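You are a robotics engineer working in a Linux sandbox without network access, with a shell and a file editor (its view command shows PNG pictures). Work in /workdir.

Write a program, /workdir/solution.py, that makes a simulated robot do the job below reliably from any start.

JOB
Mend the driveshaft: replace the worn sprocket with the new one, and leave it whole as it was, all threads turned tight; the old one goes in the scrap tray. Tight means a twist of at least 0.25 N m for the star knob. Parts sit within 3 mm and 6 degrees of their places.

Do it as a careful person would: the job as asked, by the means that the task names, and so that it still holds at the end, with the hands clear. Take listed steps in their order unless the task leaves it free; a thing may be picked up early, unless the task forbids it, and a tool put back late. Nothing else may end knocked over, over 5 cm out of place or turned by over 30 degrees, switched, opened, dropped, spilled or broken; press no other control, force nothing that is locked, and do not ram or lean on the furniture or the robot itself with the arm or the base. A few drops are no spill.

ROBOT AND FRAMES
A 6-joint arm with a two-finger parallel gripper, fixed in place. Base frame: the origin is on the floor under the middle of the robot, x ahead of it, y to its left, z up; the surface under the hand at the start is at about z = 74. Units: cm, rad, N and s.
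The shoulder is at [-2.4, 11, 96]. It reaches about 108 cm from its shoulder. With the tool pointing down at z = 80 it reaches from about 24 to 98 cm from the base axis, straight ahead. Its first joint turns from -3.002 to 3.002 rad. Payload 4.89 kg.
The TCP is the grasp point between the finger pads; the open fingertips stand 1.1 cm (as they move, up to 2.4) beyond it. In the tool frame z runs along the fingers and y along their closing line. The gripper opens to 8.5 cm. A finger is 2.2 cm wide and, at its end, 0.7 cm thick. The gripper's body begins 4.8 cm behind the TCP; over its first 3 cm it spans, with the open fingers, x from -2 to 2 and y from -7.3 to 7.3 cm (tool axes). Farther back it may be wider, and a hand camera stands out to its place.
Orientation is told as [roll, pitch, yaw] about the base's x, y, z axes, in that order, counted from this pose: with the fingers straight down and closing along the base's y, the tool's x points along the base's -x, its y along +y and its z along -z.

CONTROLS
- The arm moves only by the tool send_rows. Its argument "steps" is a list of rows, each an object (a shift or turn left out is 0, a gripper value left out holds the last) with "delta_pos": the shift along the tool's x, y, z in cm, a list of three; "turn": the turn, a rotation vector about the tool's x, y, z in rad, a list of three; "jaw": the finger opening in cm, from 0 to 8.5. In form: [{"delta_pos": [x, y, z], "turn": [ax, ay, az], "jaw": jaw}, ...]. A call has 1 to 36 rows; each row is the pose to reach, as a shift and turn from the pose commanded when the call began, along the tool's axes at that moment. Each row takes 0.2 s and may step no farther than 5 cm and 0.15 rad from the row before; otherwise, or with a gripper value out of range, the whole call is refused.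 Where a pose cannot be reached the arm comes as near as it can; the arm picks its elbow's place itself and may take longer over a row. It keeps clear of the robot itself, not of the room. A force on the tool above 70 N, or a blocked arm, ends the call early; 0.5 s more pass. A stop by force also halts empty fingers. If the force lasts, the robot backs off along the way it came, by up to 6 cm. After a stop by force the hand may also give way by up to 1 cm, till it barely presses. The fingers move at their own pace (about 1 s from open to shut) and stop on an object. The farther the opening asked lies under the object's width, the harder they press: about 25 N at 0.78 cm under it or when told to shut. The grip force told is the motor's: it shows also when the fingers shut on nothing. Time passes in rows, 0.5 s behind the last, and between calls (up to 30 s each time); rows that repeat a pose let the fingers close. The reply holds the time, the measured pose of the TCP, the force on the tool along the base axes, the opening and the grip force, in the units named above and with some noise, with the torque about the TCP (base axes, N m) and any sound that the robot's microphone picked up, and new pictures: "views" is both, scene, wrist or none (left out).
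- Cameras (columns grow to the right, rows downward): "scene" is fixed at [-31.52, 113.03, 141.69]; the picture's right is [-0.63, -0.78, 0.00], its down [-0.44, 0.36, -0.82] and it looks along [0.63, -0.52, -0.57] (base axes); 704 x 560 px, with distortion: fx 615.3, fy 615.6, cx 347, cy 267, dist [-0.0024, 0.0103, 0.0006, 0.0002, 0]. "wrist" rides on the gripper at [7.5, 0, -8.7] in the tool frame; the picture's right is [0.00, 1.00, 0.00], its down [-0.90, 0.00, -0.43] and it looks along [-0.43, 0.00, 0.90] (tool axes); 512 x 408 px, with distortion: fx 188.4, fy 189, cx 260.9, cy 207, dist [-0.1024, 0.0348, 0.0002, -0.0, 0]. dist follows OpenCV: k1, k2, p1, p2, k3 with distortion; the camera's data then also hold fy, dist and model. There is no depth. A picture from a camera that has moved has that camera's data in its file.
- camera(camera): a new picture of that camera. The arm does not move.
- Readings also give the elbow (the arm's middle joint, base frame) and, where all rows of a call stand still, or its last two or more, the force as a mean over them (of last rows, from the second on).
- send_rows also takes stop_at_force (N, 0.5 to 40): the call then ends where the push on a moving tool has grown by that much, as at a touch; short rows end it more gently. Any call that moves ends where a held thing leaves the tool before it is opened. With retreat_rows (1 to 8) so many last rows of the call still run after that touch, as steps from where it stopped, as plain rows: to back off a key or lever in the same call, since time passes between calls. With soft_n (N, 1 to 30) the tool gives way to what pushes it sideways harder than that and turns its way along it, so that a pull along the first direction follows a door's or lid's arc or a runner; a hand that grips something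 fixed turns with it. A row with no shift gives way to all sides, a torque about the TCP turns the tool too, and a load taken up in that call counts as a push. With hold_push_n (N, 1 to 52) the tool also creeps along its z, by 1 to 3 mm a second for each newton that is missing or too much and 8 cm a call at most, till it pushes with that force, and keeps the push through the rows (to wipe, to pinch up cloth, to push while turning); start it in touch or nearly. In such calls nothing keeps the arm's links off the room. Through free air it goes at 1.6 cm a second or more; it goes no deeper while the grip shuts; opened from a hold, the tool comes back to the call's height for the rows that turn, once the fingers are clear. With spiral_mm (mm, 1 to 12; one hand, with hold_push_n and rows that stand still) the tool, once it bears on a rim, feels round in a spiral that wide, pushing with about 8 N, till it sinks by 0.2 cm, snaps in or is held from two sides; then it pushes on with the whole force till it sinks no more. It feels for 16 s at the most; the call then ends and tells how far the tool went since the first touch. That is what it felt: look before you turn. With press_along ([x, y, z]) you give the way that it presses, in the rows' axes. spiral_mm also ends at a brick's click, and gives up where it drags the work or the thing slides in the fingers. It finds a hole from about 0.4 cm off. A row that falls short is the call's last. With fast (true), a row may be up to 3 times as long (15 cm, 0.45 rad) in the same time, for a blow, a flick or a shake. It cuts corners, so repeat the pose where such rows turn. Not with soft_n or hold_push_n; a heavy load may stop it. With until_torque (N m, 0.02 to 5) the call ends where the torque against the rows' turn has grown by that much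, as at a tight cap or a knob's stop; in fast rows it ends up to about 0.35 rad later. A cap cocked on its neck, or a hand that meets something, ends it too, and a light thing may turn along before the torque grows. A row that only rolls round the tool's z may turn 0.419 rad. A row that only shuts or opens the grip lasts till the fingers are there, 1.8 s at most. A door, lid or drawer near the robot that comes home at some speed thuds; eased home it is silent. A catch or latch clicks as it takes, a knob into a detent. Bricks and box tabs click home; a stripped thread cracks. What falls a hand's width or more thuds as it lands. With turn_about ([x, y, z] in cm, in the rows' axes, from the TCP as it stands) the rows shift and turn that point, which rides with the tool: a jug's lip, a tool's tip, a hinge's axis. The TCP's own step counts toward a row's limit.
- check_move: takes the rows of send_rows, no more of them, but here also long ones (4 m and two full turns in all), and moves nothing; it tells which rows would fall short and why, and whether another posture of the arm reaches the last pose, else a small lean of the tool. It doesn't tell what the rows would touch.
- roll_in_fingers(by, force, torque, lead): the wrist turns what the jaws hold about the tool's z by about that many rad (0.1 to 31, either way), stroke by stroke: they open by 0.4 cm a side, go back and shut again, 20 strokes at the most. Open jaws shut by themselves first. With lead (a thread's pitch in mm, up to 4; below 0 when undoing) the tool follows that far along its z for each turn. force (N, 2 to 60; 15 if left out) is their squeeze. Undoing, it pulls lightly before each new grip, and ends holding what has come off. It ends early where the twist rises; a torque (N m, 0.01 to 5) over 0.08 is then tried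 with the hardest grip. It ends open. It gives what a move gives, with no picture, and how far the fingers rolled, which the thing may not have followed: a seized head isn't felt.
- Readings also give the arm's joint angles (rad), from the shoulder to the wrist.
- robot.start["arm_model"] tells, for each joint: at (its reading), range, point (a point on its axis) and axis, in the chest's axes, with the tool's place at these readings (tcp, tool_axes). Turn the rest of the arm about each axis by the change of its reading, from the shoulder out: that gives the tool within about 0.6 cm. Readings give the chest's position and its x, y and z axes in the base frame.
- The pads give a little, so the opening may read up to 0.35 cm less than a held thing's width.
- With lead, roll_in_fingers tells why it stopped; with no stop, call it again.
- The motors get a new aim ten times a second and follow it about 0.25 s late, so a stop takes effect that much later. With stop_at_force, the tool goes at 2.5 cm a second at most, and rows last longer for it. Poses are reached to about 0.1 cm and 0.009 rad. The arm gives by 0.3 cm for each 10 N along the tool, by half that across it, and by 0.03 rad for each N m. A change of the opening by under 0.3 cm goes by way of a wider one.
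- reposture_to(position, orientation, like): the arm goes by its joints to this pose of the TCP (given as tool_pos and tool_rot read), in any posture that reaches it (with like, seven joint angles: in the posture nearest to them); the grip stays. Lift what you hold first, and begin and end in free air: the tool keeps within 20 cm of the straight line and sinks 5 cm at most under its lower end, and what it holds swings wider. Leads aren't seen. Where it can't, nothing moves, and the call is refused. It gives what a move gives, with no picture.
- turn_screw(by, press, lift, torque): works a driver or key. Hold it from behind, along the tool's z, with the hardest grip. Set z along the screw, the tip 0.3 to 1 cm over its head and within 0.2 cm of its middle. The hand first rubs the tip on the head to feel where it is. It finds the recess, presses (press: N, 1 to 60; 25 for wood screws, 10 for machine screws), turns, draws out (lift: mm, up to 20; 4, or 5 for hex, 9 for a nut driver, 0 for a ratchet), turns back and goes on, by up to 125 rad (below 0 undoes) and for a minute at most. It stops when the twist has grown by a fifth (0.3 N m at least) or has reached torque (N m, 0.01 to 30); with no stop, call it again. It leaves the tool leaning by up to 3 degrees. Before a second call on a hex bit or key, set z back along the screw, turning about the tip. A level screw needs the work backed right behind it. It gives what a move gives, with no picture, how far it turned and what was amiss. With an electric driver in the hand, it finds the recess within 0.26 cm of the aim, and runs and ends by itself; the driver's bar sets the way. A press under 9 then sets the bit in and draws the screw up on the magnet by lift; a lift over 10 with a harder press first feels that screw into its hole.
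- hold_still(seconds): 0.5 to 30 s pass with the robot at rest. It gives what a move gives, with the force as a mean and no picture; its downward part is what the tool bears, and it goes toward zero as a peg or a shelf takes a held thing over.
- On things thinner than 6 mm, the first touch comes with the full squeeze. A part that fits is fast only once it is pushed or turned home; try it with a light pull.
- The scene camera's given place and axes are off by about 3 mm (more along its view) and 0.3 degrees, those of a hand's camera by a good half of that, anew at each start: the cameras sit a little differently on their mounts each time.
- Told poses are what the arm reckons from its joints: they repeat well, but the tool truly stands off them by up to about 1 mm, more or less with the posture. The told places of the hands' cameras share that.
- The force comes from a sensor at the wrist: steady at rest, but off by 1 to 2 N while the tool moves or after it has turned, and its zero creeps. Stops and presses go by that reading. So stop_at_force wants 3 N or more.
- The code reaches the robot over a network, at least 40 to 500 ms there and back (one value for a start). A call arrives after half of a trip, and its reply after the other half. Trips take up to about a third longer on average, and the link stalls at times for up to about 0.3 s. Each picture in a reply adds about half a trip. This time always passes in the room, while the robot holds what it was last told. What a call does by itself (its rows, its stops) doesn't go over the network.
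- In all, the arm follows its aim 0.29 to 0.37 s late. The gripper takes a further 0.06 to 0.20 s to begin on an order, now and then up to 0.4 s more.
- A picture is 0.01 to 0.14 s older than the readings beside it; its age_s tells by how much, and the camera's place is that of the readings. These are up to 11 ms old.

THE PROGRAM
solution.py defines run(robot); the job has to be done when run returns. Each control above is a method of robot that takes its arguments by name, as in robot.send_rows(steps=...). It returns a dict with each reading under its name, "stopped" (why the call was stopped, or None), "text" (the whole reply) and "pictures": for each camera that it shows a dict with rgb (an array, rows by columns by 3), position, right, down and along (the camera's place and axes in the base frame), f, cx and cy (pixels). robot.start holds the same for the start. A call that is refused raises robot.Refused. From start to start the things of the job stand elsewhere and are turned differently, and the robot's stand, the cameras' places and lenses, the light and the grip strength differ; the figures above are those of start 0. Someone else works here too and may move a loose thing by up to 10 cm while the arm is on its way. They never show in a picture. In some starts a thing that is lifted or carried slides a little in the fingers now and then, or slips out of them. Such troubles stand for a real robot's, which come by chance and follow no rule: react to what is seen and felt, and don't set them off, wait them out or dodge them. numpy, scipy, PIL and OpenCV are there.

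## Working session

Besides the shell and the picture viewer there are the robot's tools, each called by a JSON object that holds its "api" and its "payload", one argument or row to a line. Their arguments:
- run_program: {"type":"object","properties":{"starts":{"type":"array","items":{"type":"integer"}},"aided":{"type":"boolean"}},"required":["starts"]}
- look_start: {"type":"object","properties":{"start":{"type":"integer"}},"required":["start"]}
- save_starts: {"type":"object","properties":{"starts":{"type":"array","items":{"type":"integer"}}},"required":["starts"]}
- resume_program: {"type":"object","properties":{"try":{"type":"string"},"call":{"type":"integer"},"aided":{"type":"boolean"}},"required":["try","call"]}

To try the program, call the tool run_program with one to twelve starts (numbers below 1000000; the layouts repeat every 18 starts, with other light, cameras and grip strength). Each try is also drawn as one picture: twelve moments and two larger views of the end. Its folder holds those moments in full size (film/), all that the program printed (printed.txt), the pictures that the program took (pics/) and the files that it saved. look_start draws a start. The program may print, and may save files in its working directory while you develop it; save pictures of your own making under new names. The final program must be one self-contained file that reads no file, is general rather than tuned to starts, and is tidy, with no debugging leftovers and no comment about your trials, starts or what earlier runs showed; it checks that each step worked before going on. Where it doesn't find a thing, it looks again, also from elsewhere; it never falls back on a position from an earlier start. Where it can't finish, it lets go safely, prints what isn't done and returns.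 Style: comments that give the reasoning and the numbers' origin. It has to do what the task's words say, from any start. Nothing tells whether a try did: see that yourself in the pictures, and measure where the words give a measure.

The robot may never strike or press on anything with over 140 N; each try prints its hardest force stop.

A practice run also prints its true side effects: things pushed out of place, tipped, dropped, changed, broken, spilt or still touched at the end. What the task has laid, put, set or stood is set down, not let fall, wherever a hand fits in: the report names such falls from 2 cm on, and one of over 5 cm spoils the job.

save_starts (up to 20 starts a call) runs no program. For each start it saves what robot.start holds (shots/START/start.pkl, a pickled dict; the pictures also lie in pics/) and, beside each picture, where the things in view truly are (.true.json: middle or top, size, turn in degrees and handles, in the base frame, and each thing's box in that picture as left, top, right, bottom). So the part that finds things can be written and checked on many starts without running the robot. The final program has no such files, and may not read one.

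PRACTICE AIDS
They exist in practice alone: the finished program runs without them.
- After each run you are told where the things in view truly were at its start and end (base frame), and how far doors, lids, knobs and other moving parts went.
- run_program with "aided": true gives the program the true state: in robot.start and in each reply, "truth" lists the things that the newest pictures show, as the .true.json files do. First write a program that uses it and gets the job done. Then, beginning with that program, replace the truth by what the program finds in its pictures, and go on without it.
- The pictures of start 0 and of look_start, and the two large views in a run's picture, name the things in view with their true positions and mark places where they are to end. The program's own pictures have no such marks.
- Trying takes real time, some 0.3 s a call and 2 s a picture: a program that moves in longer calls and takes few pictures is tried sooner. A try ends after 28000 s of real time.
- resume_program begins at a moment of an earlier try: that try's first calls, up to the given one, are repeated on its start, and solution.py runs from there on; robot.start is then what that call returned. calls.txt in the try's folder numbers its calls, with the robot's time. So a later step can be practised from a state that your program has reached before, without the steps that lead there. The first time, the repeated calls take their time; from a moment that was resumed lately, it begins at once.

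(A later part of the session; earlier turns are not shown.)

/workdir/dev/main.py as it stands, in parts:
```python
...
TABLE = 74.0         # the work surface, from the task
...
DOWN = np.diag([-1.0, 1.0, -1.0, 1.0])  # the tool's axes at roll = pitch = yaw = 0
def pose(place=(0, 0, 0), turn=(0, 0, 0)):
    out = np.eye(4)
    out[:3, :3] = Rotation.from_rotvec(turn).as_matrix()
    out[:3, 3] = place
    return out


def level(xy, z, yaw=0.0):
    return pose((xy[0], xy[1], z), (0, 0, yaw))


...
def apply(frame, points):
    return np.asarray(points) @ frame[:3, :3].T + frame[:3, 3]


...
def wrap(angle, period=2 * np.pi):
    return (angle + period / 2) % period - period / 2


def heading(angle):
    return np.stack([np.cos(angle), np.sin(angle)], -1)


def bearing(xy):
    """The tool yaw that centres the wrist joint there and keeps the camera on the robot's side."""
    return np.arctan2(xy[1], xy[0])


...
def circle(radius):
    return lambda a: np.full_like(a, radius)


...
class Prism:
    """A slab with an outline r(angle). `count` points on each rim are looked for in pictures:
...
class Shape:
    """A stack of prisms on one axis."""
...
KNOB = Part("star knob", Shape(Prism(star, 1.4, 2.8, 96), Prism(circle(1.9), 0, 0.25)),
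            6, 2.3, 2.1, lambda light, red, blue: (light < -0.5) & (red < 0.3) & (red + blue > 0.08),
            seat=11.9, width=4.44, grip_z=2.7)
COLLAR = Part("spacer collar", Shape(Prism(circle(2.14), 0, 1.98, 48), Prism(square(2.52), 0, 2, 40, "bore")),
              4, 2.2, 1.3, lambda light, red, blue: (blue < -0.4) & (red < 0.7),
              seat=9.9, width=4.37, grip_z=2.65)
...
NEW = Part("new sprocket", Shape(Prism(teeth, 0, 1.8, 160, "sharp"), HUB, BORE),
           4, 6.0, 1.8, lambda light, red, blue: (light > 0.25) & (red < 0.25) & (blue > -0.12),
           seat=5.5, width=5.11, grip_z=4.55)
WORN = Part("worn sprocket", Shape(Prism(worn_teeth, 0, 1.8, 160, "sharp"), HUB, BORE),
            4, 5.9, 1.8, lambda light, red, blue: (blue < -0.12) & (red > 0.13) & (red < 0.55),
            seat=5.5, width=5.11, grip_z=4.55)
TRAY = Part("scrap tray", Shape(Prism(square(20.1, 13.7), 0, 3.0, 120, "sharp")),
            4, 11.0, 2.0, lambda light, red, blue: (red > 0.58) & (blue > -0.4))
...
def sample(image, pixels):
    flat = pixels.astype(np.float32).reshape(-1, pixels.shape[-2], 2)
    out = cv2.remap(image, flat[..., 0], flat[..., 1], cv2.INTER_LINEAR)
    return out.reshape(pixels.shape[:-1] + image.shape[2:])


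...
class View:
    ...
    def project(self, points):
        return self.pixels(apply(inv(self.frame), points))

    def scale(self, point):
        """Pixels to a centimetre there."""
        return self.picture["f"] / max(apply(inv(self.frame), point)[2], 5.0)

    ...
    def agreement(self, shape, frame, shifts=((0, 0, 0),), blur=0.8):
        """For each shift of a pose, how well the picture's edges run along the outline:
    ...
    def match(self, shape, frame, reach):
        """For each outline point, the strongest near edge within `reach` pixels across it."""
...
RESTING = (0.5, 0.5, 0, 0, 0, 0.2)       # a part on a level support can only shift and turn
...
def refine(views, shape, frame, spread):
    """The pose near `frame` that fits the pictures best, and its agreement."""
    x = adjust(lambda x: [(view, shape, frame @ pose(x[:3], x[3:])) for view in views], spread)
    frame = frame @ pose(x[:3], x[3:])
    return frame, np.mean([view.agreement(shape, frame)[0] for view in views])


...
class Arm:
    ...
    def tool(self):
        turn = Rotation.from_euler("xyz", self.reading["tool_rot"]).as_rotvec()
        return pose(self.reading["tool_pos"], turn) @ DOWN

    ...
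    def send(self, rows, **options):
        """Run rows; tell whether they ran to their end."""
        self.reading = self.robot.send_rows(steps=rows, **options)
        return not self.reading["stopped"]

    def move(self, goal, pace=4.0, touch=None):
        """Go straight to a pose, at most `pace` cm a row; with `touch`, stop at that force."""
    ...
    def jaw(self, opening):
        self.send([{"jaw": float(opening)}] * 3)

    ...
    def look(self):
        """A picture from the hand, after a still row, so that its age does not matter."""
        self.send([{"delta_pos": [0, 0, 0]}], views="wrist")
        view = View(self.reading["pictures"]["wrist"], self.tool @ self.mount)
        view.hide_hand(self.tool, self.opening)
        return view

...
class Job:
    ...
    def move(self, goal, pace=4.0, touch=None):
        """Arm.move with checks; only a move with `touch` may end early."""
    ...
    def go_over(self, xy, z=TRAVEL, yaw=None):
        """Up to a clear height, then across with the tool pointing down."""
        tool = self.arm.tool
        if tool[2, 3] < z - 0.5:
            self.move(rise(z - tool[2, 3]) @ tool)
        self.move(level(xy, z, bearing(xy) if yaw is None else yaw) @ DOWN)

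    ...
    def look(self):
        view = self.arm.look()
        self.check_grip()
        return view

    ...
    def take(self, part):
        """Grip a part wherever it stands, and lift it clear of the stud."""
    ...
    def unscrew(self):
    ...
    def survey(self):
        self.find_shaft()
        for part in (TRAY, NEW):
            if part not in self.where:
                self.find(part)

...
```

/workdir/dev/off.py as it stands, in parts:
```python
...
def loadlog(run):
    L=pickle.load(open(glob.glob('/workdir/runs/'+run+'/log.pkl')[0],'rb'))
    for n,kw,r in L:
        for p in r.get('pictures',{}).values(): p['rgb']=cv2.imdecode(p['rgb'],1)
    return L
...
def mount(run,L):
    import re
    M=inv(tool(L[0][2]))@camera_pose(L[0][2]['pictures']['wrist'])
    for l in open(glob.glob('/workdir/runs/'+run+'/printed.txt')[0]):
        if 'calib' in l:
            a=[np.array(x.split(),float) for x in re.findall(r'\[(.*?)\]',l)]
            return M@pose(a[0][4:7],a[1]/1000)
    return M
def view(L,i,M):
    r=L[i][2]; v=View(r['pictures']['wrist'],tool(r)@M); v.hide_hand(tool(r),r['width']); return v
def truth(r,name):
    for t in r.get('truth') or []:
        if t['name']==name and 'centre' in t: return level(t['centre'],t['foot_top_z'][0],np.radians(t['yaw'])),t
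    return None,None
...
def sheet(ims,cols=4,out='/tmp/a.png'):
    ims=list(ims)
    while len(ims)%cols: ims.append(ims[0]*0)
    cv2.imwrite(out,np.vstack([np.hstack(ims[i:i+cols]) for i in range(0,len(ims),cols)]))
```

View /tmp/a.png

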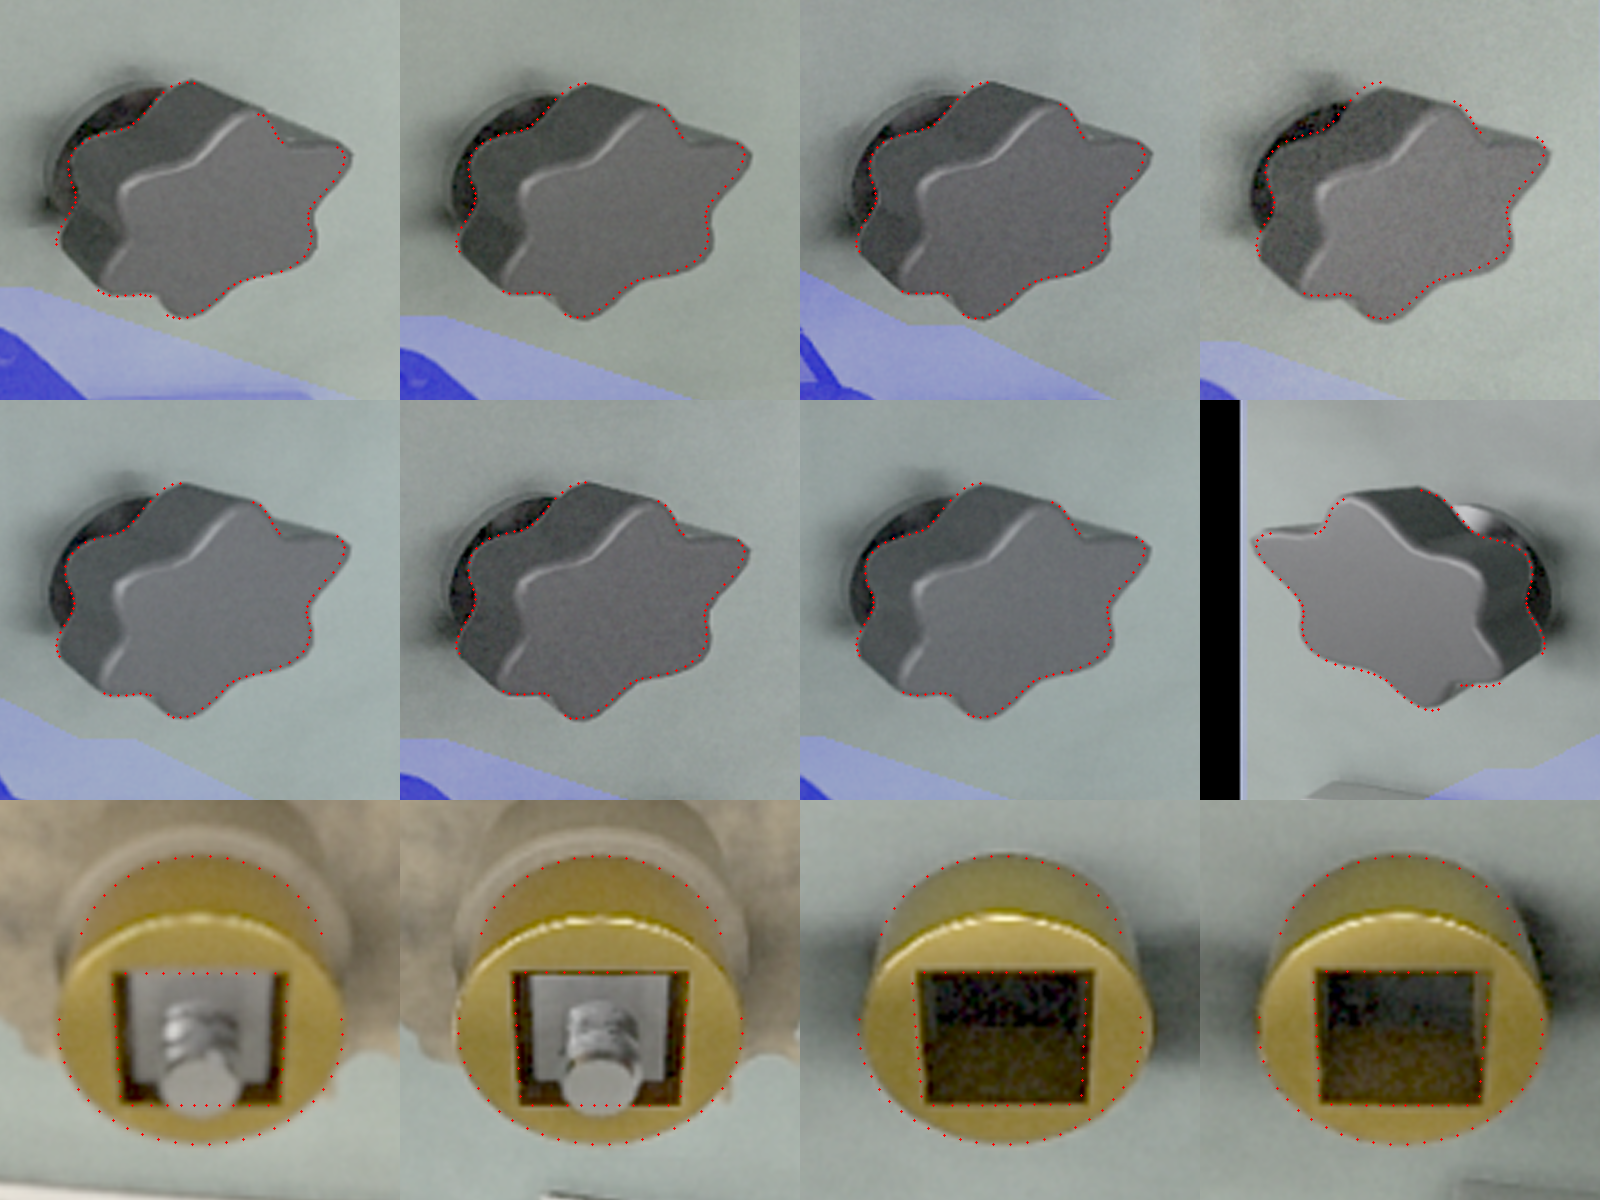

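```bash
cd /workdir && cat > dev/e6.py <<'E'

def _run(robot):
    job=Job(robot); arm=job.arm; rng=np.random.default_rng(int(abs(robot.start['tool_pos'][0]*100)))
    job.survey()
    def true(part):
        _log.truth.pop(part.name,None)
        arm.send([{"delta_pos":[0,0,0]}]*5,views='both'); return _log.truth.get(part.name)
    def drop(part,frm,to,d):
        job.go_over(frm,arm.tool[2,3])
        way=np.r_[(to-frm)/norm(to-frm),0]@arm.tool[:3,:3]; rows=[]
        for k in range(1,int(d/1.0)+3):
            rows.append({'delta_pos':(way*min(k*1.0,d+1)).tolist(),**({'jaw':8.5} if k*1.0>d else {})})
        job.held=None; arm.send(rows); arm.jaw(8.5)
    def record(part,d):
        job.go_over(arm.tool[:2,3],TABLE+28)
        t=true(part)
        if t is None: print('DROP',part.name,'d %.1f'%d,'LOST'); return None
        xy=np.array(t['centre'][:2]); n=len(_log.L)
        if t['tilt']>3 or t['foot_top_z'][0]>74.1:
            at=heading(bearing(xy))*np.clip(norm(xy),45,87)
            for side in (1.5,0,-1.5):
                job.go_over(at,TABLE+22,bearing(xy)+side); arm.look()
        print('DROP',part.name,'d %.1f'%d,'away %.1f'%norm(xy-job.axis),'z %.1f'%(t['centre'][2]-74),'tilt',t['tilt'],'calls',n,len(_log.L))
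        return t
    def regrip(part,t):
        c=np.array(t['centre']); yaw=bearing(c)+wrap(np.radians(t['yaw'])-bearing(c),2*np.pi/part.fold)
        job.go_over(c[:2],yaw=yaw)
        if not job.move(level(c,c[2]+{KNOB:1.25,COLLAR:1.65}.get(part,2.35),yaw)@DOWN,.5,touch=8): return False
        arm.jaw(1.0); ok=arm.opening>1.5
        job.move(level(c,TABLE+14.4+part.grip_z,yaw)@DOWN,2); return ok
    for part in (KNOB,COLLAR,WORN,NEW):
      try:
        arm.jaw(8.5)
        if part is KNOB: job.unscrew()
        else: job.take(part)
        job.held=None
        for k in range(3):
            front=job.axis-20*heading(bearing(job.axis)+rng.uniform(-.7,.3))
            if part in (KNOB,COLLAR):
                d=rng.uniform(0,12)
                if k%2==0: drop(part,job.axis,front,d)
                else: drop(part,job.axis+(front-job.axis)*(d+5)/20,job.axis,5)
            elif part is WORN:
                d=rng.uniform(0,30); drop(part,job.axis,job.where[TRAY][:2,3],d)
            else:
                d=rng.uniform(0,13); u=job.where[NEW][:2,3]-job.axis; drop(part,job.axis+u/norm(u)*(d+5),job.axis,5)
            t=record(part,d)
            if t is None: break
            near=norm(np.array(t['centre'][:2])-job.axis)<6.5 and t['centre'][2]>80
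            if not near and (t['tilt']>20 or k==2): break
            if not regrip(part,t): break
            if t['tilt']>20 or k==2:
                drop(part,job.axis,front,20); record(part,20); break
      except (Unfinished,Mishap) as e: print('DROPFAIL',e); job.held=None
      job.go_over(arm.tool[:2,3],TABLE+22)
E
cat dev/main.py dev/wrap.py dev/e6.py > solution.py
```

```text
(no output)
```

{"api": "run_program", "payload": {
  "starts": [0,1,2,3,6,9,11,12,14,15,16,17],
  "aided": true
}}

```text
start 0: the program ran to its end; ended at 451 s after 206 calls; force stops 0; side effects: drive knob on the floor; drive worn was dropped, not set down; drive knob was dropped, not set down; drive collar was dropped, not set down; picture: runs/011_start0/film.png
truly, at the start (base frame, cm): new sprocket middle [36.5, 43.2, 76.2], turned 131.0 degrees; spacer collar middle [39.2, 60.5, 84.9], turned -45.0 degrees; star knob middle [39.2, 60.5, 87.3], turned -45.0 degrees; worn sprocket middle [39.2, 60.5, 81.7], turned -45.0 degrees; scrap tray top [18.4, 86.3, 74.4], turned -45.0 degrees
truly, at the end (base frame, cm): new sprocket middle [30.8, 29.3, 76.2], turned -163.0 degrees; spacer collar middle [31.6, 50.6, 75.0], turned -93.0 degrees; worn sprocket middle [14.3, 88.7, 76.6], turned 123.0 degrees; scrap tray top [17.6, 87.0, 74.4], turned -45.0 degrees

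start 1: the program ran to its end; ended at 404 s after 202 calls; force stops 0; side effects: none; picture: runs/011_start1/film.png
truly, at the start (base frame, cm): new sprocket middle [48.8, 39.2, 76.2], turned 102.0 degrees; spacer collar middle [35.7, 56.9, 84.9], turned -45.0 degrees; star knob middle [35.7, 56.9, 87.3], turned -45.0 degrees; worn sprocket middle [35.7, 56.9, 81.7], turned -45.0 degrees; scrap tray top [14.8, 82.7, 74.4], turned -45.0 degrees
truly, at the end (base frame, cm): new sprocket middle [52.1, 39.1, 76.2], turned 2.0 degrees; spacer collar middle [35.7, 56.9, 84.9], turned -45.0 degrees; star knob middle [26.2, 46.7, 75.4], turned -137.0 degrees; worn sprocket middle [35.7, 57.0, 81.7], turned -45.0 degrees; scrap tray top [14.8, 82.7, 74.4], turned -45.0 degrees

start 2: the program ran to its end; ended at 593 s after 260 calls; force stops 0; side effects: drive worn was dropped, not set down; drive collar was dropped, not set down; drive sprocket was dropped, not set down; picture: runs/011_start2/film.png
truly, at the start (base frame, cm): new sprocket middle [59.8, 43.9, 76.2], turned -143.0 degrees; spacer collar middle [39.3, 60.4, 84.9], turned -45.0 degrees; star knob middle [39.3, 60.4, 87.3], turned -45.0 degrees; worn sprocket middle [39.3, 60.4, 81.7], turned -45.0 degrees; scrap tray top [18.4, 86.3, 74.4], turned -45.0 degrees
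truly, at the end (base frame, cm): new sprocket middle [72.2, 45.6, 76.2], turned 45.0 degrees; spacer collar middle [29.6, 53.9, 75.0], turned -29.0 degrees; star knob middle [33.7, 46.6, 75.4], turned -147.0 degrees; worn sprocket middle [22.6, 80.8, 78.4], turned -33.0 degrees; scrap tray top [18.5, 86.2, 74.4], turned -45.0 degrees; leaflet middle [52.1, 94.3, 87.3], turned -41.0 degrees; scrap tray middle [18.5, 86.2, 75.5], turned -45.0 degrees

start 3: the program ran to its end; ended at 550 s after 231 calls; force stops 0; side effects: drive worn was dropped, not set down; drive collar was dropped, not set down; drive sprocket was dropped, not set down; picture: runs/011_start3/film.png
truly, at the start (base frame, cm): new sprocket middle [70.8, 37.2, 76.2], turned -14.0 degrees; spacer collar middle [46.3, 53.4, 84.9], turned -45.0 degrees; star knob middle [46.3, 53.4, 87.3], turned -45.0 degrees; worn sprocket middle [46.3, 53.4, 81.7], turned -45.0 degrees; scrap tray top [25.5, 79.2, 74.4], turned -45.0 degrees
truly, at the end (base frame, cm): new sprocket middle [40.6, 39.7, 76.2], turned 159.0 degrees; spacer collar middle [30.9, 44.7, 75.0], turned -92.0 degrees; star knob middle [30.1, 50.4, 76.2], turned 26.0 degrees; worn sprocket middle [38.6, 63.2, 76.8], turned -31.0 degrees; scrap tray top [25.5, 79.1, 74.4], turned -45.0 degrees

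start 6: the program ran to its end; ended at 472 s after 199 calls; force stops 0; side effects: drive worn was dropped, not set down; drive knob was dropped, not set down; drive collar was dropped, not set down; drive sprocket was dropped, not set down; picture: runs/011_start6/film.png
truly, at the start (base frame, cm): new sprocket middle [63.0, 42.9, 76.2], turned 126.0 degrees; spacer collar middle [46.3, 53.4, 84.9], turned -45.0 degrees; star knob middle [46.3, 53.4, 87.3], turned -45.0 degrees; worn sprocket middle [46.3, 53.4, 81.7], turned -45.0 degrees; scrap tray top [25.5, 79.2, 74.4], turned -45.0 degrees
truly, at the end (base frame, cm): new sprocket middle [66.3, 38.2, 76.2], turned -4.0 degrees; spacer collar middle [39.5, 48.7, 77.0], turned 139.0 degrees; star knob middle [36.5, 46.7, 75.4], turned 179.0 degrees; worn sprocket middle [28.7, 68.0, 76.4], turned 154.0 degrees; scrap tray top [24.6, 81.5, 74.4], turned -48.0 degrees; leaflet middle [67.8, 70.6, 87.3], turned -53.0 degrees

start 9: the program ran to its end; ended at 479 s after 200 calls; force stops 0; side effects: drive knob on the floor; drive worn was dropped, not set down; drive sprocket was dropped, not set down; drive knob was dropped, not set down; drive collar was dropped, not set down; picture: runs/011_start9/film.png
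truly, at the start (base frame, cm): new sprocket middle [65.6, 42.6, 76.2], turned 47.0 degrees; spacer collar middle [39.3, 60.4, 84.9], turned -45.0 degrees; star knob middle [39.3, 60.4, 87.3], turned -45.0 degrees; worn sprocket middle [39.3, 60.4, 81.7], turned -45.0 degrees; scrap tray top [18.4, 86.3, 74.4], turned -45.0 degrees
truly, at the end (base frame, cm): new sprocket middle [61.3, 44.2, 76.2], turned -178.0 degrees; spacer collar middle [30.4, 37.5, 75.0], turned -27.0 degrees; worn sprocket middle [30.2, 72.1, 76.2], turned -33.0 degrees; scrap tray top [18.4, 86.3, 74.4], turned -45.0 degrees; leaflet middle [59.8, 83.5, 87.3], turned -54.0 degrees

start 11: the program ran to its end; ended at 541 s after 233 calls; force stops 0; side effects: drive worn was dropped, not set down; drive collar was dropped, not set down; drive sprocket was dropped, not set down; picture: runs/011_start11/film.png
truly, at the start (base frame, cm): new sprocket middle [66.5, 57.2, 76.2], turned -145.0 degrees; spacer collar middle [46.3, 60.5, 84.9], turned -45.0 degrees; star knob middle [46.3, 60.5, 87.3], turned -45.0 degrees; worn sprocket middle [46.3, 60.5, 81.7], turned -45.0 degrees; scrap tray top [25.5, 86.3, 74.4], turned -45.0 degrees
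truly, at the end (base frame, cm): new sprocket middle [60.8, 59.0, 76.2], turned 41.0 degrees; spacer collar middle [44.2, 44.5, 75.0], turned -164.0 degrees; worn sprocket middle [24.0, 84.6, 76.6], turned -48.0 degrees; leaflet middle [56.0, 93.5, 87.3], turned -57.0 degrees

start 12: the program ran to its end; ended at 464 s after 216 calls; force stops 0; side effects: none; picture: runs/011_start12/film.png
truly, at the start (base frame, cm): new sprocket middle [64.8, 35.7, 76.2], turned 107.0 degrees; spacer collar middle [46.3, 53.4, 84.9], turned -45.0 degrees; star knob middle [46.3, 53.4, 87.3], turned -45.0 degrees; worn sprocket middle [46.3, 53.4, 81.7], turned -45.0 degrees; scrap tray top [25.5, 79.2, 74.4], turned -45.0 degrees
truly, at the end (base frame, cm): new sprocket middle [81.4, 44.4, 76.2], turned -88.0 degrees; worn sprocket middle [46.3, 53.4, 81.7], turned -45.0 degrees; scrap tray top [25.5, 79.2, 74.4], turned -45.0 degrees

start 14: the program ran to its end; ended at 462 s after 195 calls; force stops 1, the hardest at 75 N; side effects: drive worn was dropped, not set down; picture: runs/011_start14/film.png
truly, at the start (base frame, cm): new sprocket middle [66.9, 53.7, 76.2], turned 143.0 degrees; spacer collar middle [46.3, 60.4, 84.9], turned -45.0 degrees; star knob middle [46.3, 60.4, 87.3], turned -45.0 degrees; worn sprocket middle [46.3, 60.4, 81.7], turned -45.0 degrees; scrap tray top [25.5, 86.3, 74.4], turned -45.0 degrees
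truly, at the end (base frame, cm): new sprocket middle [38.5, 38.4, 76.2], turned 163.0 degrees; spacer collar middle [31.2, 44.8, 75.0], turned 6.0 degrees; star knob middle [21.4, 58.0, 76.2], turned -14.0 degrees; worn sprocket middle [37.4, 72.1, 76.2], turned -14.0 degrees; scrap tray top [25.4, 86.3, 74.4], turned -45.0 degrees

start 15: the program ran to its end; ended at 471 s after 187 calls; force stops 0; side effects: drive collar on the floor; drive worn was dropped, not set down; picture: runs/011_start15/film.png
truly, at the start (base frame, cm): new sprocket middle [36.9, 38.4, 76.2], turned 68.0 degrees; spacer collar middle [39.3, 60.4, 84.9], turned -45.0 degrees; star knob middle [39.3, 60.4, 87.3], turned -45.0 degrees; worn sprocket middle [39.3, 60.4, 81.7], turned -45.0 degrees; scrap tray top [18.4, 86.3, 74.4], turned -45.0 degrees
truly, at the end (base frame, cm): new sprocket middle [64.4, 60.2, 76.2], turned -175.0 degrees; star knob middle [33.9, 51.8, 76.0], turned 173.0 degrees; worn sprocket middle [30.9, 71.7, 76.2], turned -33.0 degrees; leaflet middle [62.8, 77.6, 87.3], turned -27.0 degrees

start 16: the program ran to its end; ended at 564 s after 208 calls; force stops 0; side effects: drive worn was dropped, not set down; drive collar was dropped, not set down; drive knob was dropped, not set down; drive sprocket was dropped, not set down; picture: runs/011_start16/film.png
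truly, at the start (base frame, cm): new sprocket middle [58.8, 38.1, 76.2], turned 54.0 degrees; spacer collar middle [53.4, 60.4, 84.9], turned -45.0 degrees; star knob middle [53.4, 60.4, 87.3], turned -45.0 degrees; worn sprocket middle [53.4, 60.4, 81.7], turned -45.0 degrees; scrap tray top [32.5, 86.3, 74.4], turned -45.0 degrees
truly, at the end (base frame, cm): new sprocket middle [69.5, 42.3, 76.2], turned 104.0 degrees; spacer collar middle [40.7, 49.1, 75.0], turned -38.0 degrees; worn sprocket middle [33.2, 84.6, 76.6], turned -143.0 degrees; leaflet middle [74.4, 80.9, 87.3], turned -52.0 degrees

start 17: the program crashed; ended at 410 s after 158 calls; force stops 0; side effects: none; picture: runs/011_start17/film.png
truly, at the start (base frame, cm): new sprocket middle [58.7, 42.1, 76.2], turned -147.0 degrees; spacer collar middle [46.3, 60.4, 84.9], turned -45.0 degrees; star knob middle [46.3, 60.4, 87.3], turned -45.0 degrees; worn sprocket middle [46.3, 60.4, 81.7], turned -45.0 degrees; scrap tray top [25.5, 86.3, 74.4], turned -45.0 degrees
truly, at the end (base frame, cm): new sprocket middle [58.7, 42.1, 76.2], turned -147.0 degrees; spacer collar middle [27.2, 72.3, 75.0], turned -27.0 degrees; star knob middle [36.1, 52.8, 75.4], turned 124.0 degrees; worn sprocket middle [44.8, 61.4, 87.4], turned -53.0 degrees; scrap tray top [24.9, 87.0, 74.4], turned -48.0 degrees; leaflet middle [65.9, 77.9, 87.3], turned -47.0 degrees; scrap tray middle [24.9, 87.0, 75.5], turned -48.0 degrees
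                                                                                                                                                                                                                                                                                                                                                                                                                                                                                                                                                                                                                                                                                                                                                                                                                                                                                                                                                                                                                                                                                                                                                                                                                                                                                                                                                                                                                                                                                                                                                                                                                                                                                                                                         
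Traceback (most recent call last):
  File "solution.py", line 974, in run
    try: _run(_log)
         ~~~~^^^^^^
  File "solution.py", line 1032, in _run
    job.go_over(arm.tool[:2,3],TABLE+22)
    ~~~~~~~~~~~^^^^^^^^^^^^^^^^^^^^^^^^^
  File "solution.py", line 536, in go_over
    self.move(rise(z - tool[2, 3]) @ tool)
    ~~~~~~~~~^^^^^^^^^^^^^^^^^^^^^^^^^^^^^
  File "solution.py", line 527, in move
    raise Mishap(f"the arm was stopped: {self.arm.reading['stopped']}")
<run_path>.Mishap: the arm was stopped: stopped in row 2: the held thing left the tool; the commanded pose is now the measured one
```

```bash
cd /workdir && grep DROP runs/011*/printed.txt | sed 's/runs.011_//; s/.printed.txt:DROP//' | sort -k2,3 -k5,5n
```

```text
start14 new sprocket d 0.6 away 2.0 z 13.2 tilt 46 calls 179 185
start3 new sprocket d 1.2 away 0.8 z 13.0 tilt 22 calls 215 221
start1 new sprocket d 1.3 away 24.1 z 2.2 tilt 180 calls 196 202
start9 new sprocket d 1.7 away 27.4 z 2.2 tilt 180 calls 194 200
start0 new sprocket d 2.6 away 32.3 z 2.2 tilt 180 calls 200 206
start11 new sprocket d 3.7 away 30.4 z 2.2 tilt 0 calls 199 199
start12 new sprocket d 3.9 away 34.9 z 2.2 tilt 0 calls 199 199
start6 new sprocket d 3.9 away 25.1 z 2.2 tilt 180 calls 193 199
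start16 new sprocket d 4.3 away 24.3 z 2.2 tilt 180 calls 202 208
start11 new sprocket d 4.7 away 14.6 z 2.2 tilt 180 calls 227 233
start3 new sprocket d 5.4 away 25.2 z 2.2 tilt 0 calls 204 204
start2 new sprocket d 5.8 away 36.1 z 2.2 tilt 0 calls 260 260
start12 new sprocket d 7.5 away 36.2 z 2.2 tilt 180 calls 210 216
start15 new sprocket d 8.9 away 25.1 z 2.2 tilt 180 calls 181 187
start2 new sprocket d 9.4 away 11.8 z 3.5 tilt 13 calls 243 249
start11 new sprocket d 10.5 away 11.5 z 3.6 tilt 14 calls 210 216
start2 new sprocket d 12.4 away 12.7 z 3.1 tilt 9 calls 226 232
start14 new sprocket d 20.0 away 23.4 z 2.2 tilt 0 calls 195 195
start3 new sprocket d 20.0 away 14.8 z 2.2 tilt 0 calls 231 231
start16 spacer collar d 0.6 away 0.1 z 10.9 tilt 0 calls 110 116
start11 spacer collar d 0.7 away 0.7 z 12.2 tilt 28 calls 106 112
start2 spacer collar d 1.0 away 0.4 z 11.9 tilt 22 calls 129 135
start0 spacer collar d 3.7 away 10.7 z 1.0 tilt 0 calls 111 111
start14 spacer collar d 5.5 away 21.7 z 1.0 tilt 180 calls 126 132
start3 spacer collar d 5.5 away 17.7 z 1.0 tilt 180 calls 128 134
start9 spacer collar d 6.8 away 24.6 z 1.0 tilt 180 calls 129 135
start6 spacer collar d 7.0 away 24.1 z 1.0 tilt 0 calls 119 119
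start17 spacer collar d 7.3 away 22.1 z 1.0 tilt 180 calls 111 117
start16 spacer collar d 8.2 away 17.0 z 1.0 tilt 180 calls 126 132
start0 spacer collar d 8.4 away 12.5 z 1.0 tilt 180 calls 122 128
start6 spacer collar d 9.0 away 8.3 z 3.0 tilt 31 calls 130 136
start15 spacer collar d 10.2 LOST
start3 spacer collar d 11.9 away 13.0 z 1.0 tilt 0 calls 117 117
start11 spacer collar d 20.0 away 16.1 z 1.0 tilt 180 calls 122 128
start2 spacer collar d 20.0 away 11.6 z 1.0 tilt 0 calls 145 145
start2 star knob d 0.4 away 0.1 z 14.3 tilt 0 calls 89 95
start11 star knob d 3.3 LOST
start3 star knob d 3.4 away 16.5 z 2.2 tilt 90 calls 91 97
start17 star knob d 4.1 away 12.7 z 1.4 tilt 180 calls 88 94
start12 star knob d 4.2 away 21.8 z 2.2 tilt 90 calls 96 102
start9 star knob d 4.5 away 37.7 z 1.4 tilt 0 calls 89 89
start14 star knob d 5.0 away 25.0 z 2.2 tilt 90 calls 103 109
start2 star knob d 6.1 away 14.9 z 1.4 tilt 180 calls 105 111
start1 star knob d 7.4 away 14.0 z 1.4 tilt 180 calls 91 97
start9 star knob d 7.7 away 25.3 z 1.4 tilt 0 calls 100 100
start15 star knob d 8.8 away 10.2 z 1.9 tilt 168 calls 91 97
start0 star knob d 9.7 LOST
start16 star knob d 9.7 LOST
start14 star knob d 10.1 away 10.7 z 1.4 tilt 0 calls 92 92
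start6 star knob d 10.9 away 10.4 z 2.2 tilt 90 calls 96 102
start9 star knob d 11.9 LOST
start14FAIL the arm was stopped: stopped in row 7: the force on the tool passed its limit at 75 N (the readings are from after the stop); the commanded pose is now the measured one
start17FAIL the arm was stopped: stopped in row 3: the held thing left the tool; the commanded pose is now the measured one
start12FAIL the hand did not get to the worn sprocket
start1FAIL the hand did not get to the worn sprocket
start12FAIL the spacer collar slipped out of the fingers
start1FAIL the spacer collar slipped out of the fingers
start17 worn sprocket d 0.3 away 1.7 z 13.4 tilt 41 calls 148 154
start9 worn sprocket d 4.7 away 14.3 z 2.2 tilt 0 calls 163 163
start0 worn sprocket d 7.0 away 13.7 z 2.7 tilt 5 calls 148 154
start6 worn sprocket d 7.6 away 22.9 z 2.4 tilt 176 calls 167 173
start2 worn sprocket d 9.1 away 12.7 z 2.7 tilt 5 calls 162 168
start15 worn sprocket d 9.3 away 12.5 z 2.8 tilt 5 calls 136 142
start3 worn sprocket d 9.4 away 12.5 z 2.8 tilt 5 calls 181 187
start11 worn sprocket d 9.7 away 12.5 z 2.8 tilt 5 calls 156 162
start16 worn sprocket d 9.9 away 16.0 z 2.2 tilt 0 calls 166 166
start16 worn sprocket d 11.5 away 12.8 z 2.7 tilt 5 calls 149 155
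start0 worn sprocket d 14.5 away 14.6 z 2.2 tilt 0 calls 165 165
start3 worn sprocket d 14.6 away 14.8 z 2.2 tilt 0 calls 153 153
start17 worn sprocket d 15.1 away 15.2 z 2.2 tilt 0 calls 137 137
start15 worn sprocket d 15.5 away 16.5 z 2.2 tilt 0 calls 153 153
start6 worn sprocket d 16.0 away 16.2 z 2.2 tilt 0 calls 156 156
start11 worn sprocket d 17.8 away 16.3 z 2.2 tilt 0 calls 145 145
start9 worn sprocket d 19.0 away 16.9 z 2.2 tilt 0 calls 152 152
start9 worn sprocket d 20.1 away 14.7 z 2.2 tilt 0 calls 174 174
start15 worn sprocket d 21.6 away 14.0 z 2.2 tilt 0 calls 164 164
start14 worn sprocket d 21.8 away 17.2 z 3.7 tilt 15 calls 149 155
start2 worn sprocket d 24.0 away 26.3 z 4.4 tilt 18 calls 196 202
start0 worn sprocket d 24.6 away 37.7 z 2.6 tilt 180 calls 176 182
start16 worn sprocket d 26.4 away 31.5 z 2.6 tilt 0 calls 177 183
start11 worn sprocket d 28.5 away 32.9 z 2.6 tilt 0 calls 173 179
start3 worn sprocket d 28.9 away 28.8 z 4.0 tilt 13 calls 164 170
start2 worn sprocket d 29.4 away 29.6 z 3.9 tilt 12 calls 179 185
```

```bash
cd /workdir && cat > dev/drops.py <<'E'
import sys,re; sys.path.insert(0,'/workdir/dev')
from off import *
def cases(pat='011*'):
    for d in sorted(glob.glob('/workdir/runs/'+pat)):
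        run=d.split('/')[-1]; L=loadlog(run); M=mount(run,L)
        axis=np.array([t for t in L[0][2]['truth'] if t['name']=='worn sprocket'][0]['centre'][:2])
        for l in open(d+'/printed.txt'):
            m=re.match(r'DROP (\w+ \w+) .*calls (\d+) (\d+)',l)
            if not m or m[2]==m[3]: continue
            I=[i for i in range(int(m[2]),int(m[3])) if 'wrist' in L[i][2].get('pictures',{})]
            part=[p for p in (KNOB,COLLAR,WORN,NEW) if p.name==m[1]][0]
            ts=[truth(L[i][2],part.name)[1] for i in I]; ts=[t for t in ts if t]
            if ts: yield run,I,part,[view(L,i,M) for i in I],ts[-1],axis
def crop(v,c,half,size=300,gam=.55):
    uv=v.project(np.array(c,float)); k=size/2/(half*v.scale(np.array(c)))
    im=(255*(v.picture['rgb'][:,:,::-1]/255)**gam).astype('u1')
    return cv2.warpAffine(im,np.array([[k,0,size/2-k*uv[0]],[0,k,size/2-k*uv[1]]]),(size,size),flags=cv2.INTER_CUBIC)
if __name__=='__main__':
    ims=[]; n={}
    for run,I,part,V,t,axis in cases():
        key=(part,round(t['tilt']/45)); n[key]=n.get(key,0)+1
        if t['tilt']>20 and n[key]<=(2 if part is KNOB else 1): print(run,I,part.name,t); ims+=[crop(v,t['centre'],part.radius*1.6) for v in V]
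    sheet(ims,6)
E
python3 dev/drops.py
```

```text
011_start0 [123, 125, 127] spacer collar {'name': 'spacer collar', 'centre': [31.6, 50.6, 75.0], 'size': [4.3, 4.3, 2.0], 'yaw': -93.0, 'tilt': 180, 'foot_top_z': [74.0, 76.0]}
011_start0 [177, 179, 181] worn sprocket {'name': 'worn sprocket', 'centre': [14.3, 88.7, 76.6], 'size': [12.2, 12.2, 4.4], 'yaw': 123.0, 'tilt': 180, 'foot_top_z': [74.4, 78.8]}
011_start0 [201, 203, 205] new sprocket {'name': 'new sprocket', 'centre': [30.8, 29.3, 76.2], 'size': [12.2, 12.2, 4.4], 'yaw': -163.0, 'tilt': 180, 'foot_top_z': [74.0, 78.4]}
011_start1 [92, 94, 96] star knob {'name': 'star knob', 'centre': [26.2, 46.7, 75.4], 'size': [5.0, 4.5, 2.9], 'yaw': -137.0, 'tilt': 180, 'foot_top_z': [74.0, 76.9]}
011_start11 [107, 109, 111] spacer collar {'name': 'spacer collar', 'centre': [46.2, 59.7, 86.2], 'size': [4.3, 4.3, 2.0], 'yaw': -51.0, 'tilt': 28, 'foot_top_z': [83.9, 88.5]}
011_start12 [97, 99, 101] star knob {'name': 'star knob', 'centre': [26.1, 45.4, 76.2], 'size': [5.0, 4.5, 2.9], 'yaw': 39.0, 'tilt': 90, 'foot_top_z': [72.9, 79.5]}
011_start14 [104, 106, 108] star knob {'name': 'star knob', 'centre': [21.4, 58.0, 76.2], 'size': [5.0, 4.5, 2.9], 'yaw': -14.0, 'tilt': 90, 'foot_top_z': [74.0, 78.5]}
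011_start14 [180, 182, 184] new sprocket {'name': 'new sprocket', 'centre': [48.3, 60.1, 87.2], 'size': [12.2, 12.2, 4.4], 'yaw': 120.0, 'tilt': 46, 'foot_top_z': [79.6, 94.9]}
011_start15 [92, 94, 96] star knob {'name': 'star knob', 'centre': [32.6, 52.7, 75.9], 'size': [5.0, 4.5, 2.9], 'yaw': 154.0, 'tilt': 168, 'foot_top_z': [73.9, 77.9]}
011_start17 [149, 151, 153] worn sprocket {'name': 'worn sprocket', 'centre': [45.5, 62.0, 87.4], 'size': [12.2, 12.2, 4.4], 'yaw': -35.0, 'tilt': 41, 'foot_top_z': [80.6, 94.2]}
```

View /tmp/a.png

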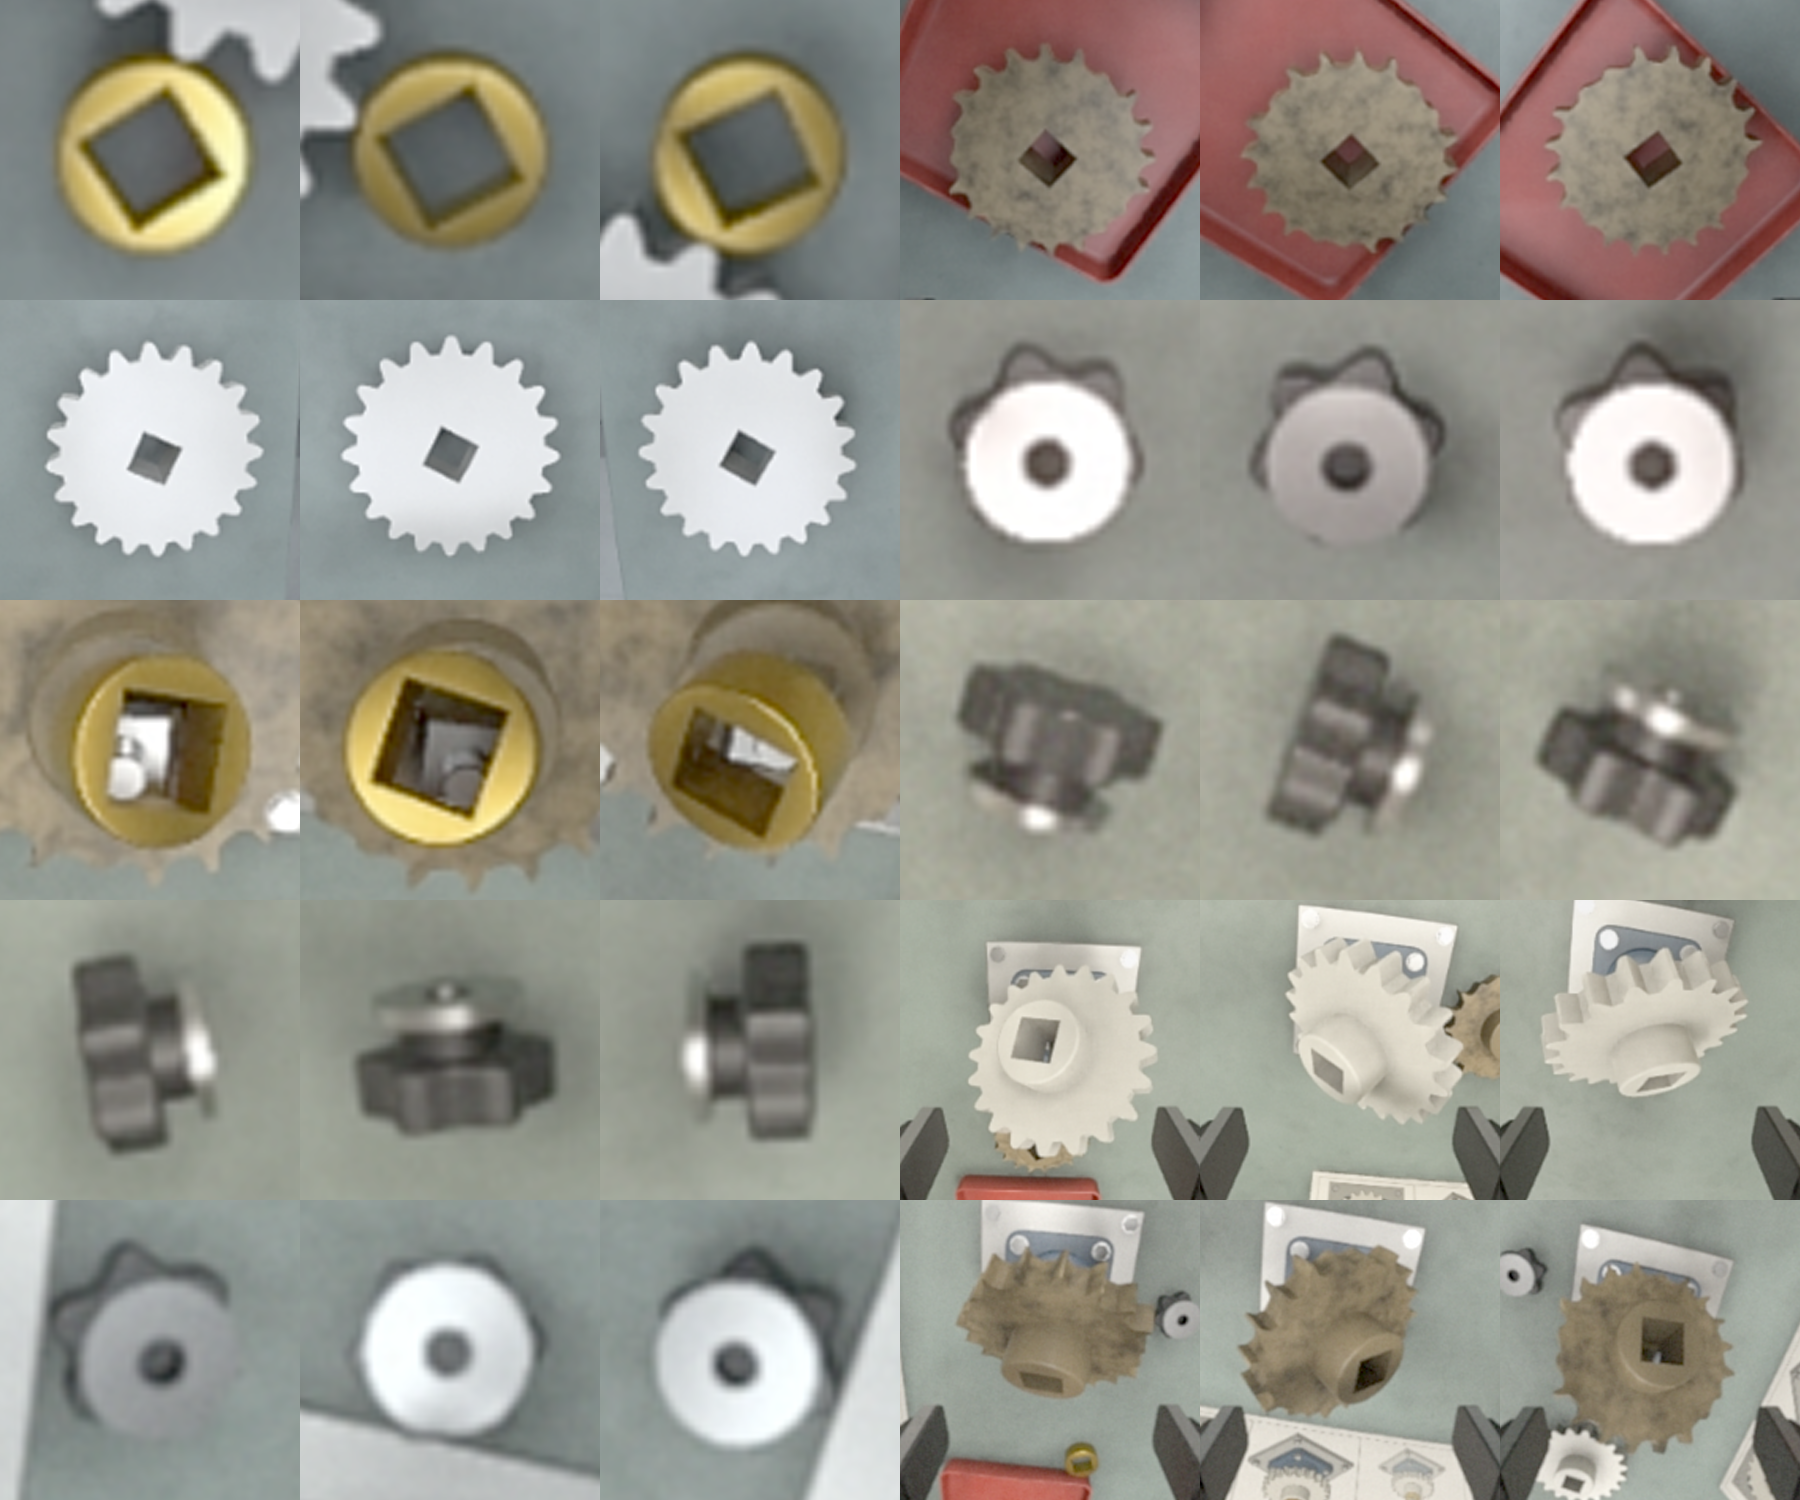

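```bash
cd /workdir && cat > /tmp/w.py <<'E'
import sys; sys.path.insert(0,'dev')
from drops import *
from scipy.optimize import least_squares
C=[]
for d in sorted(glob.glob('runs/010*')):
    run=d.split('/')[-1]; L=loadlog(run); M=mount(run,L)
    for i,(n,kw,r) in enumerate(L):
        if 'wrist' in r.get('pictures',{}) and 'tool_pos' in r:
            f,t=truth(r,KNOB.name)
            if f is None or t['tilt']>0 or f[2,3] not in (74.0,85.9): continue
            v=view(L,i,M); e=v.frame[:3,3]-t['centre']
            if sample(v.clear,v.project(apply(f,KNOB.shape.hull))).mean()>.97 and norm(e)<21: C.append((v,f))
C=C[::2]; print(len(C))
C=[(v,refine([v],KNOB.shape,f,RESTING)[0]) for v,f in C]
for run,I,part,V,t,axis in cases():
    if part is KNOB and t['tilt']==180:
        f=level(t['centre'],76.9,np.radians(t['yaw']))@pose(turn=(np.pi,0,0)); C+=[(v,f) for v in V]
def shp(p): return Shape(Prism(lambda a:p[0]+p[1]*np.cos(6*a)+p[2]*np.cos(12*a),p[3],p[4],96),Prism(circle(p[5]),0,p[6],36),Prism(circle(1.3),.25,1.4),Prism(circle(p[7]),0,1.5,12,'bore'))
p=np.array([2.2,.29,0,1.4,2.8,2.0,.25,.55]); x=np.r_[p,np.zeros(3*len(C))]
fr=lambda x,j:C[j][1]@level(x[8+3*j:10+3*j],0,x[10+3*j])
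for reach in (4,3,2):
    S=shp(x); Ms=[]
    for j,(v,f) in enumerate(C):
        P,q,n,w=v.match(S,fr(x,j),reach); idx=norm(P[:,None]-S.points,axis=-1).argmin(1); Ms.append((idx,q,n,w))
    def res(x):
        S=shp(x)
        return np.concatenate([((C[j][0].project(apply(fr(x,j),S.points[i]))-q)*n).sum(1)*np.sqrt(w) for j,(i,q,n,w) in enumerate(Ms)]+[x[8:]*10,(x[:8]-p)*1])
    x=least_squares(res,x,loss='cauchy',f_scale=.5,x_scale='jac',max_nfev=12).x; print(np.round(x[:8],3).tolist())
S=shp(x)
print(np.array([v.agreement(S,fr(x,j))[0] for j,(v,f) in enumerate(C)])); print(np.array([v.agreement(KNOB.shape,f)[0] for j,(v,f) in enumerate(C)]))
E
time python3 /tmp/w.py
```

```text
44
[2.168, 0.267, 0.008, 1.35, 2.787, 1.877, 0.573, 0.524]
[2.173, 0.267, 0.007, 1.329, 2.758, 1.86, 0.621, 0.523]
[2.179, 0.269, 0.008, 1.313, 2.73, 1.874, 0.527, 0.525]
[0.83 0.83 0.74 0.86 0.82 0.8  0.83 0.79 0.85 0.83 0.83 0.78 0.71 0.69 0.82 0.79 0.88 0.82 0.88 0.88 0.82 0.85 0.8  0.85 0.77 0.76 0.83 0.86 0.83 0.82 0.86 0.69 0.83 0.82 0.84 0.83 0.85 0.89 0.75
 0.82 0.84 0.81 0.83 0.81 0.81 0.69 0.76 0.76 0.75 0.7  0.78 0.76 0.78]
[0.84 0.84 0.74 0.85 0.82 0.81 0.84 0.79 0.86 0.83 0.84 0.76 0.71 0.71 0.85 0.84 0.89 0.84 0.88 0.88 0.84 0.85 0.82 0.84 0.78 0.76 0.81 0.85 0.82 0.78 0.85 0.7  0.82 0.84 0.85 0.84 0.83 0.87 0.75
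 0.89 0.84 0.83 0.83 0.82 0.6  0.54 0.65 0.62 0.67 0.47 0.61 0.62 0.56]
real	1m1.533s
user	1m5.081s
sys	0m2.871s
```

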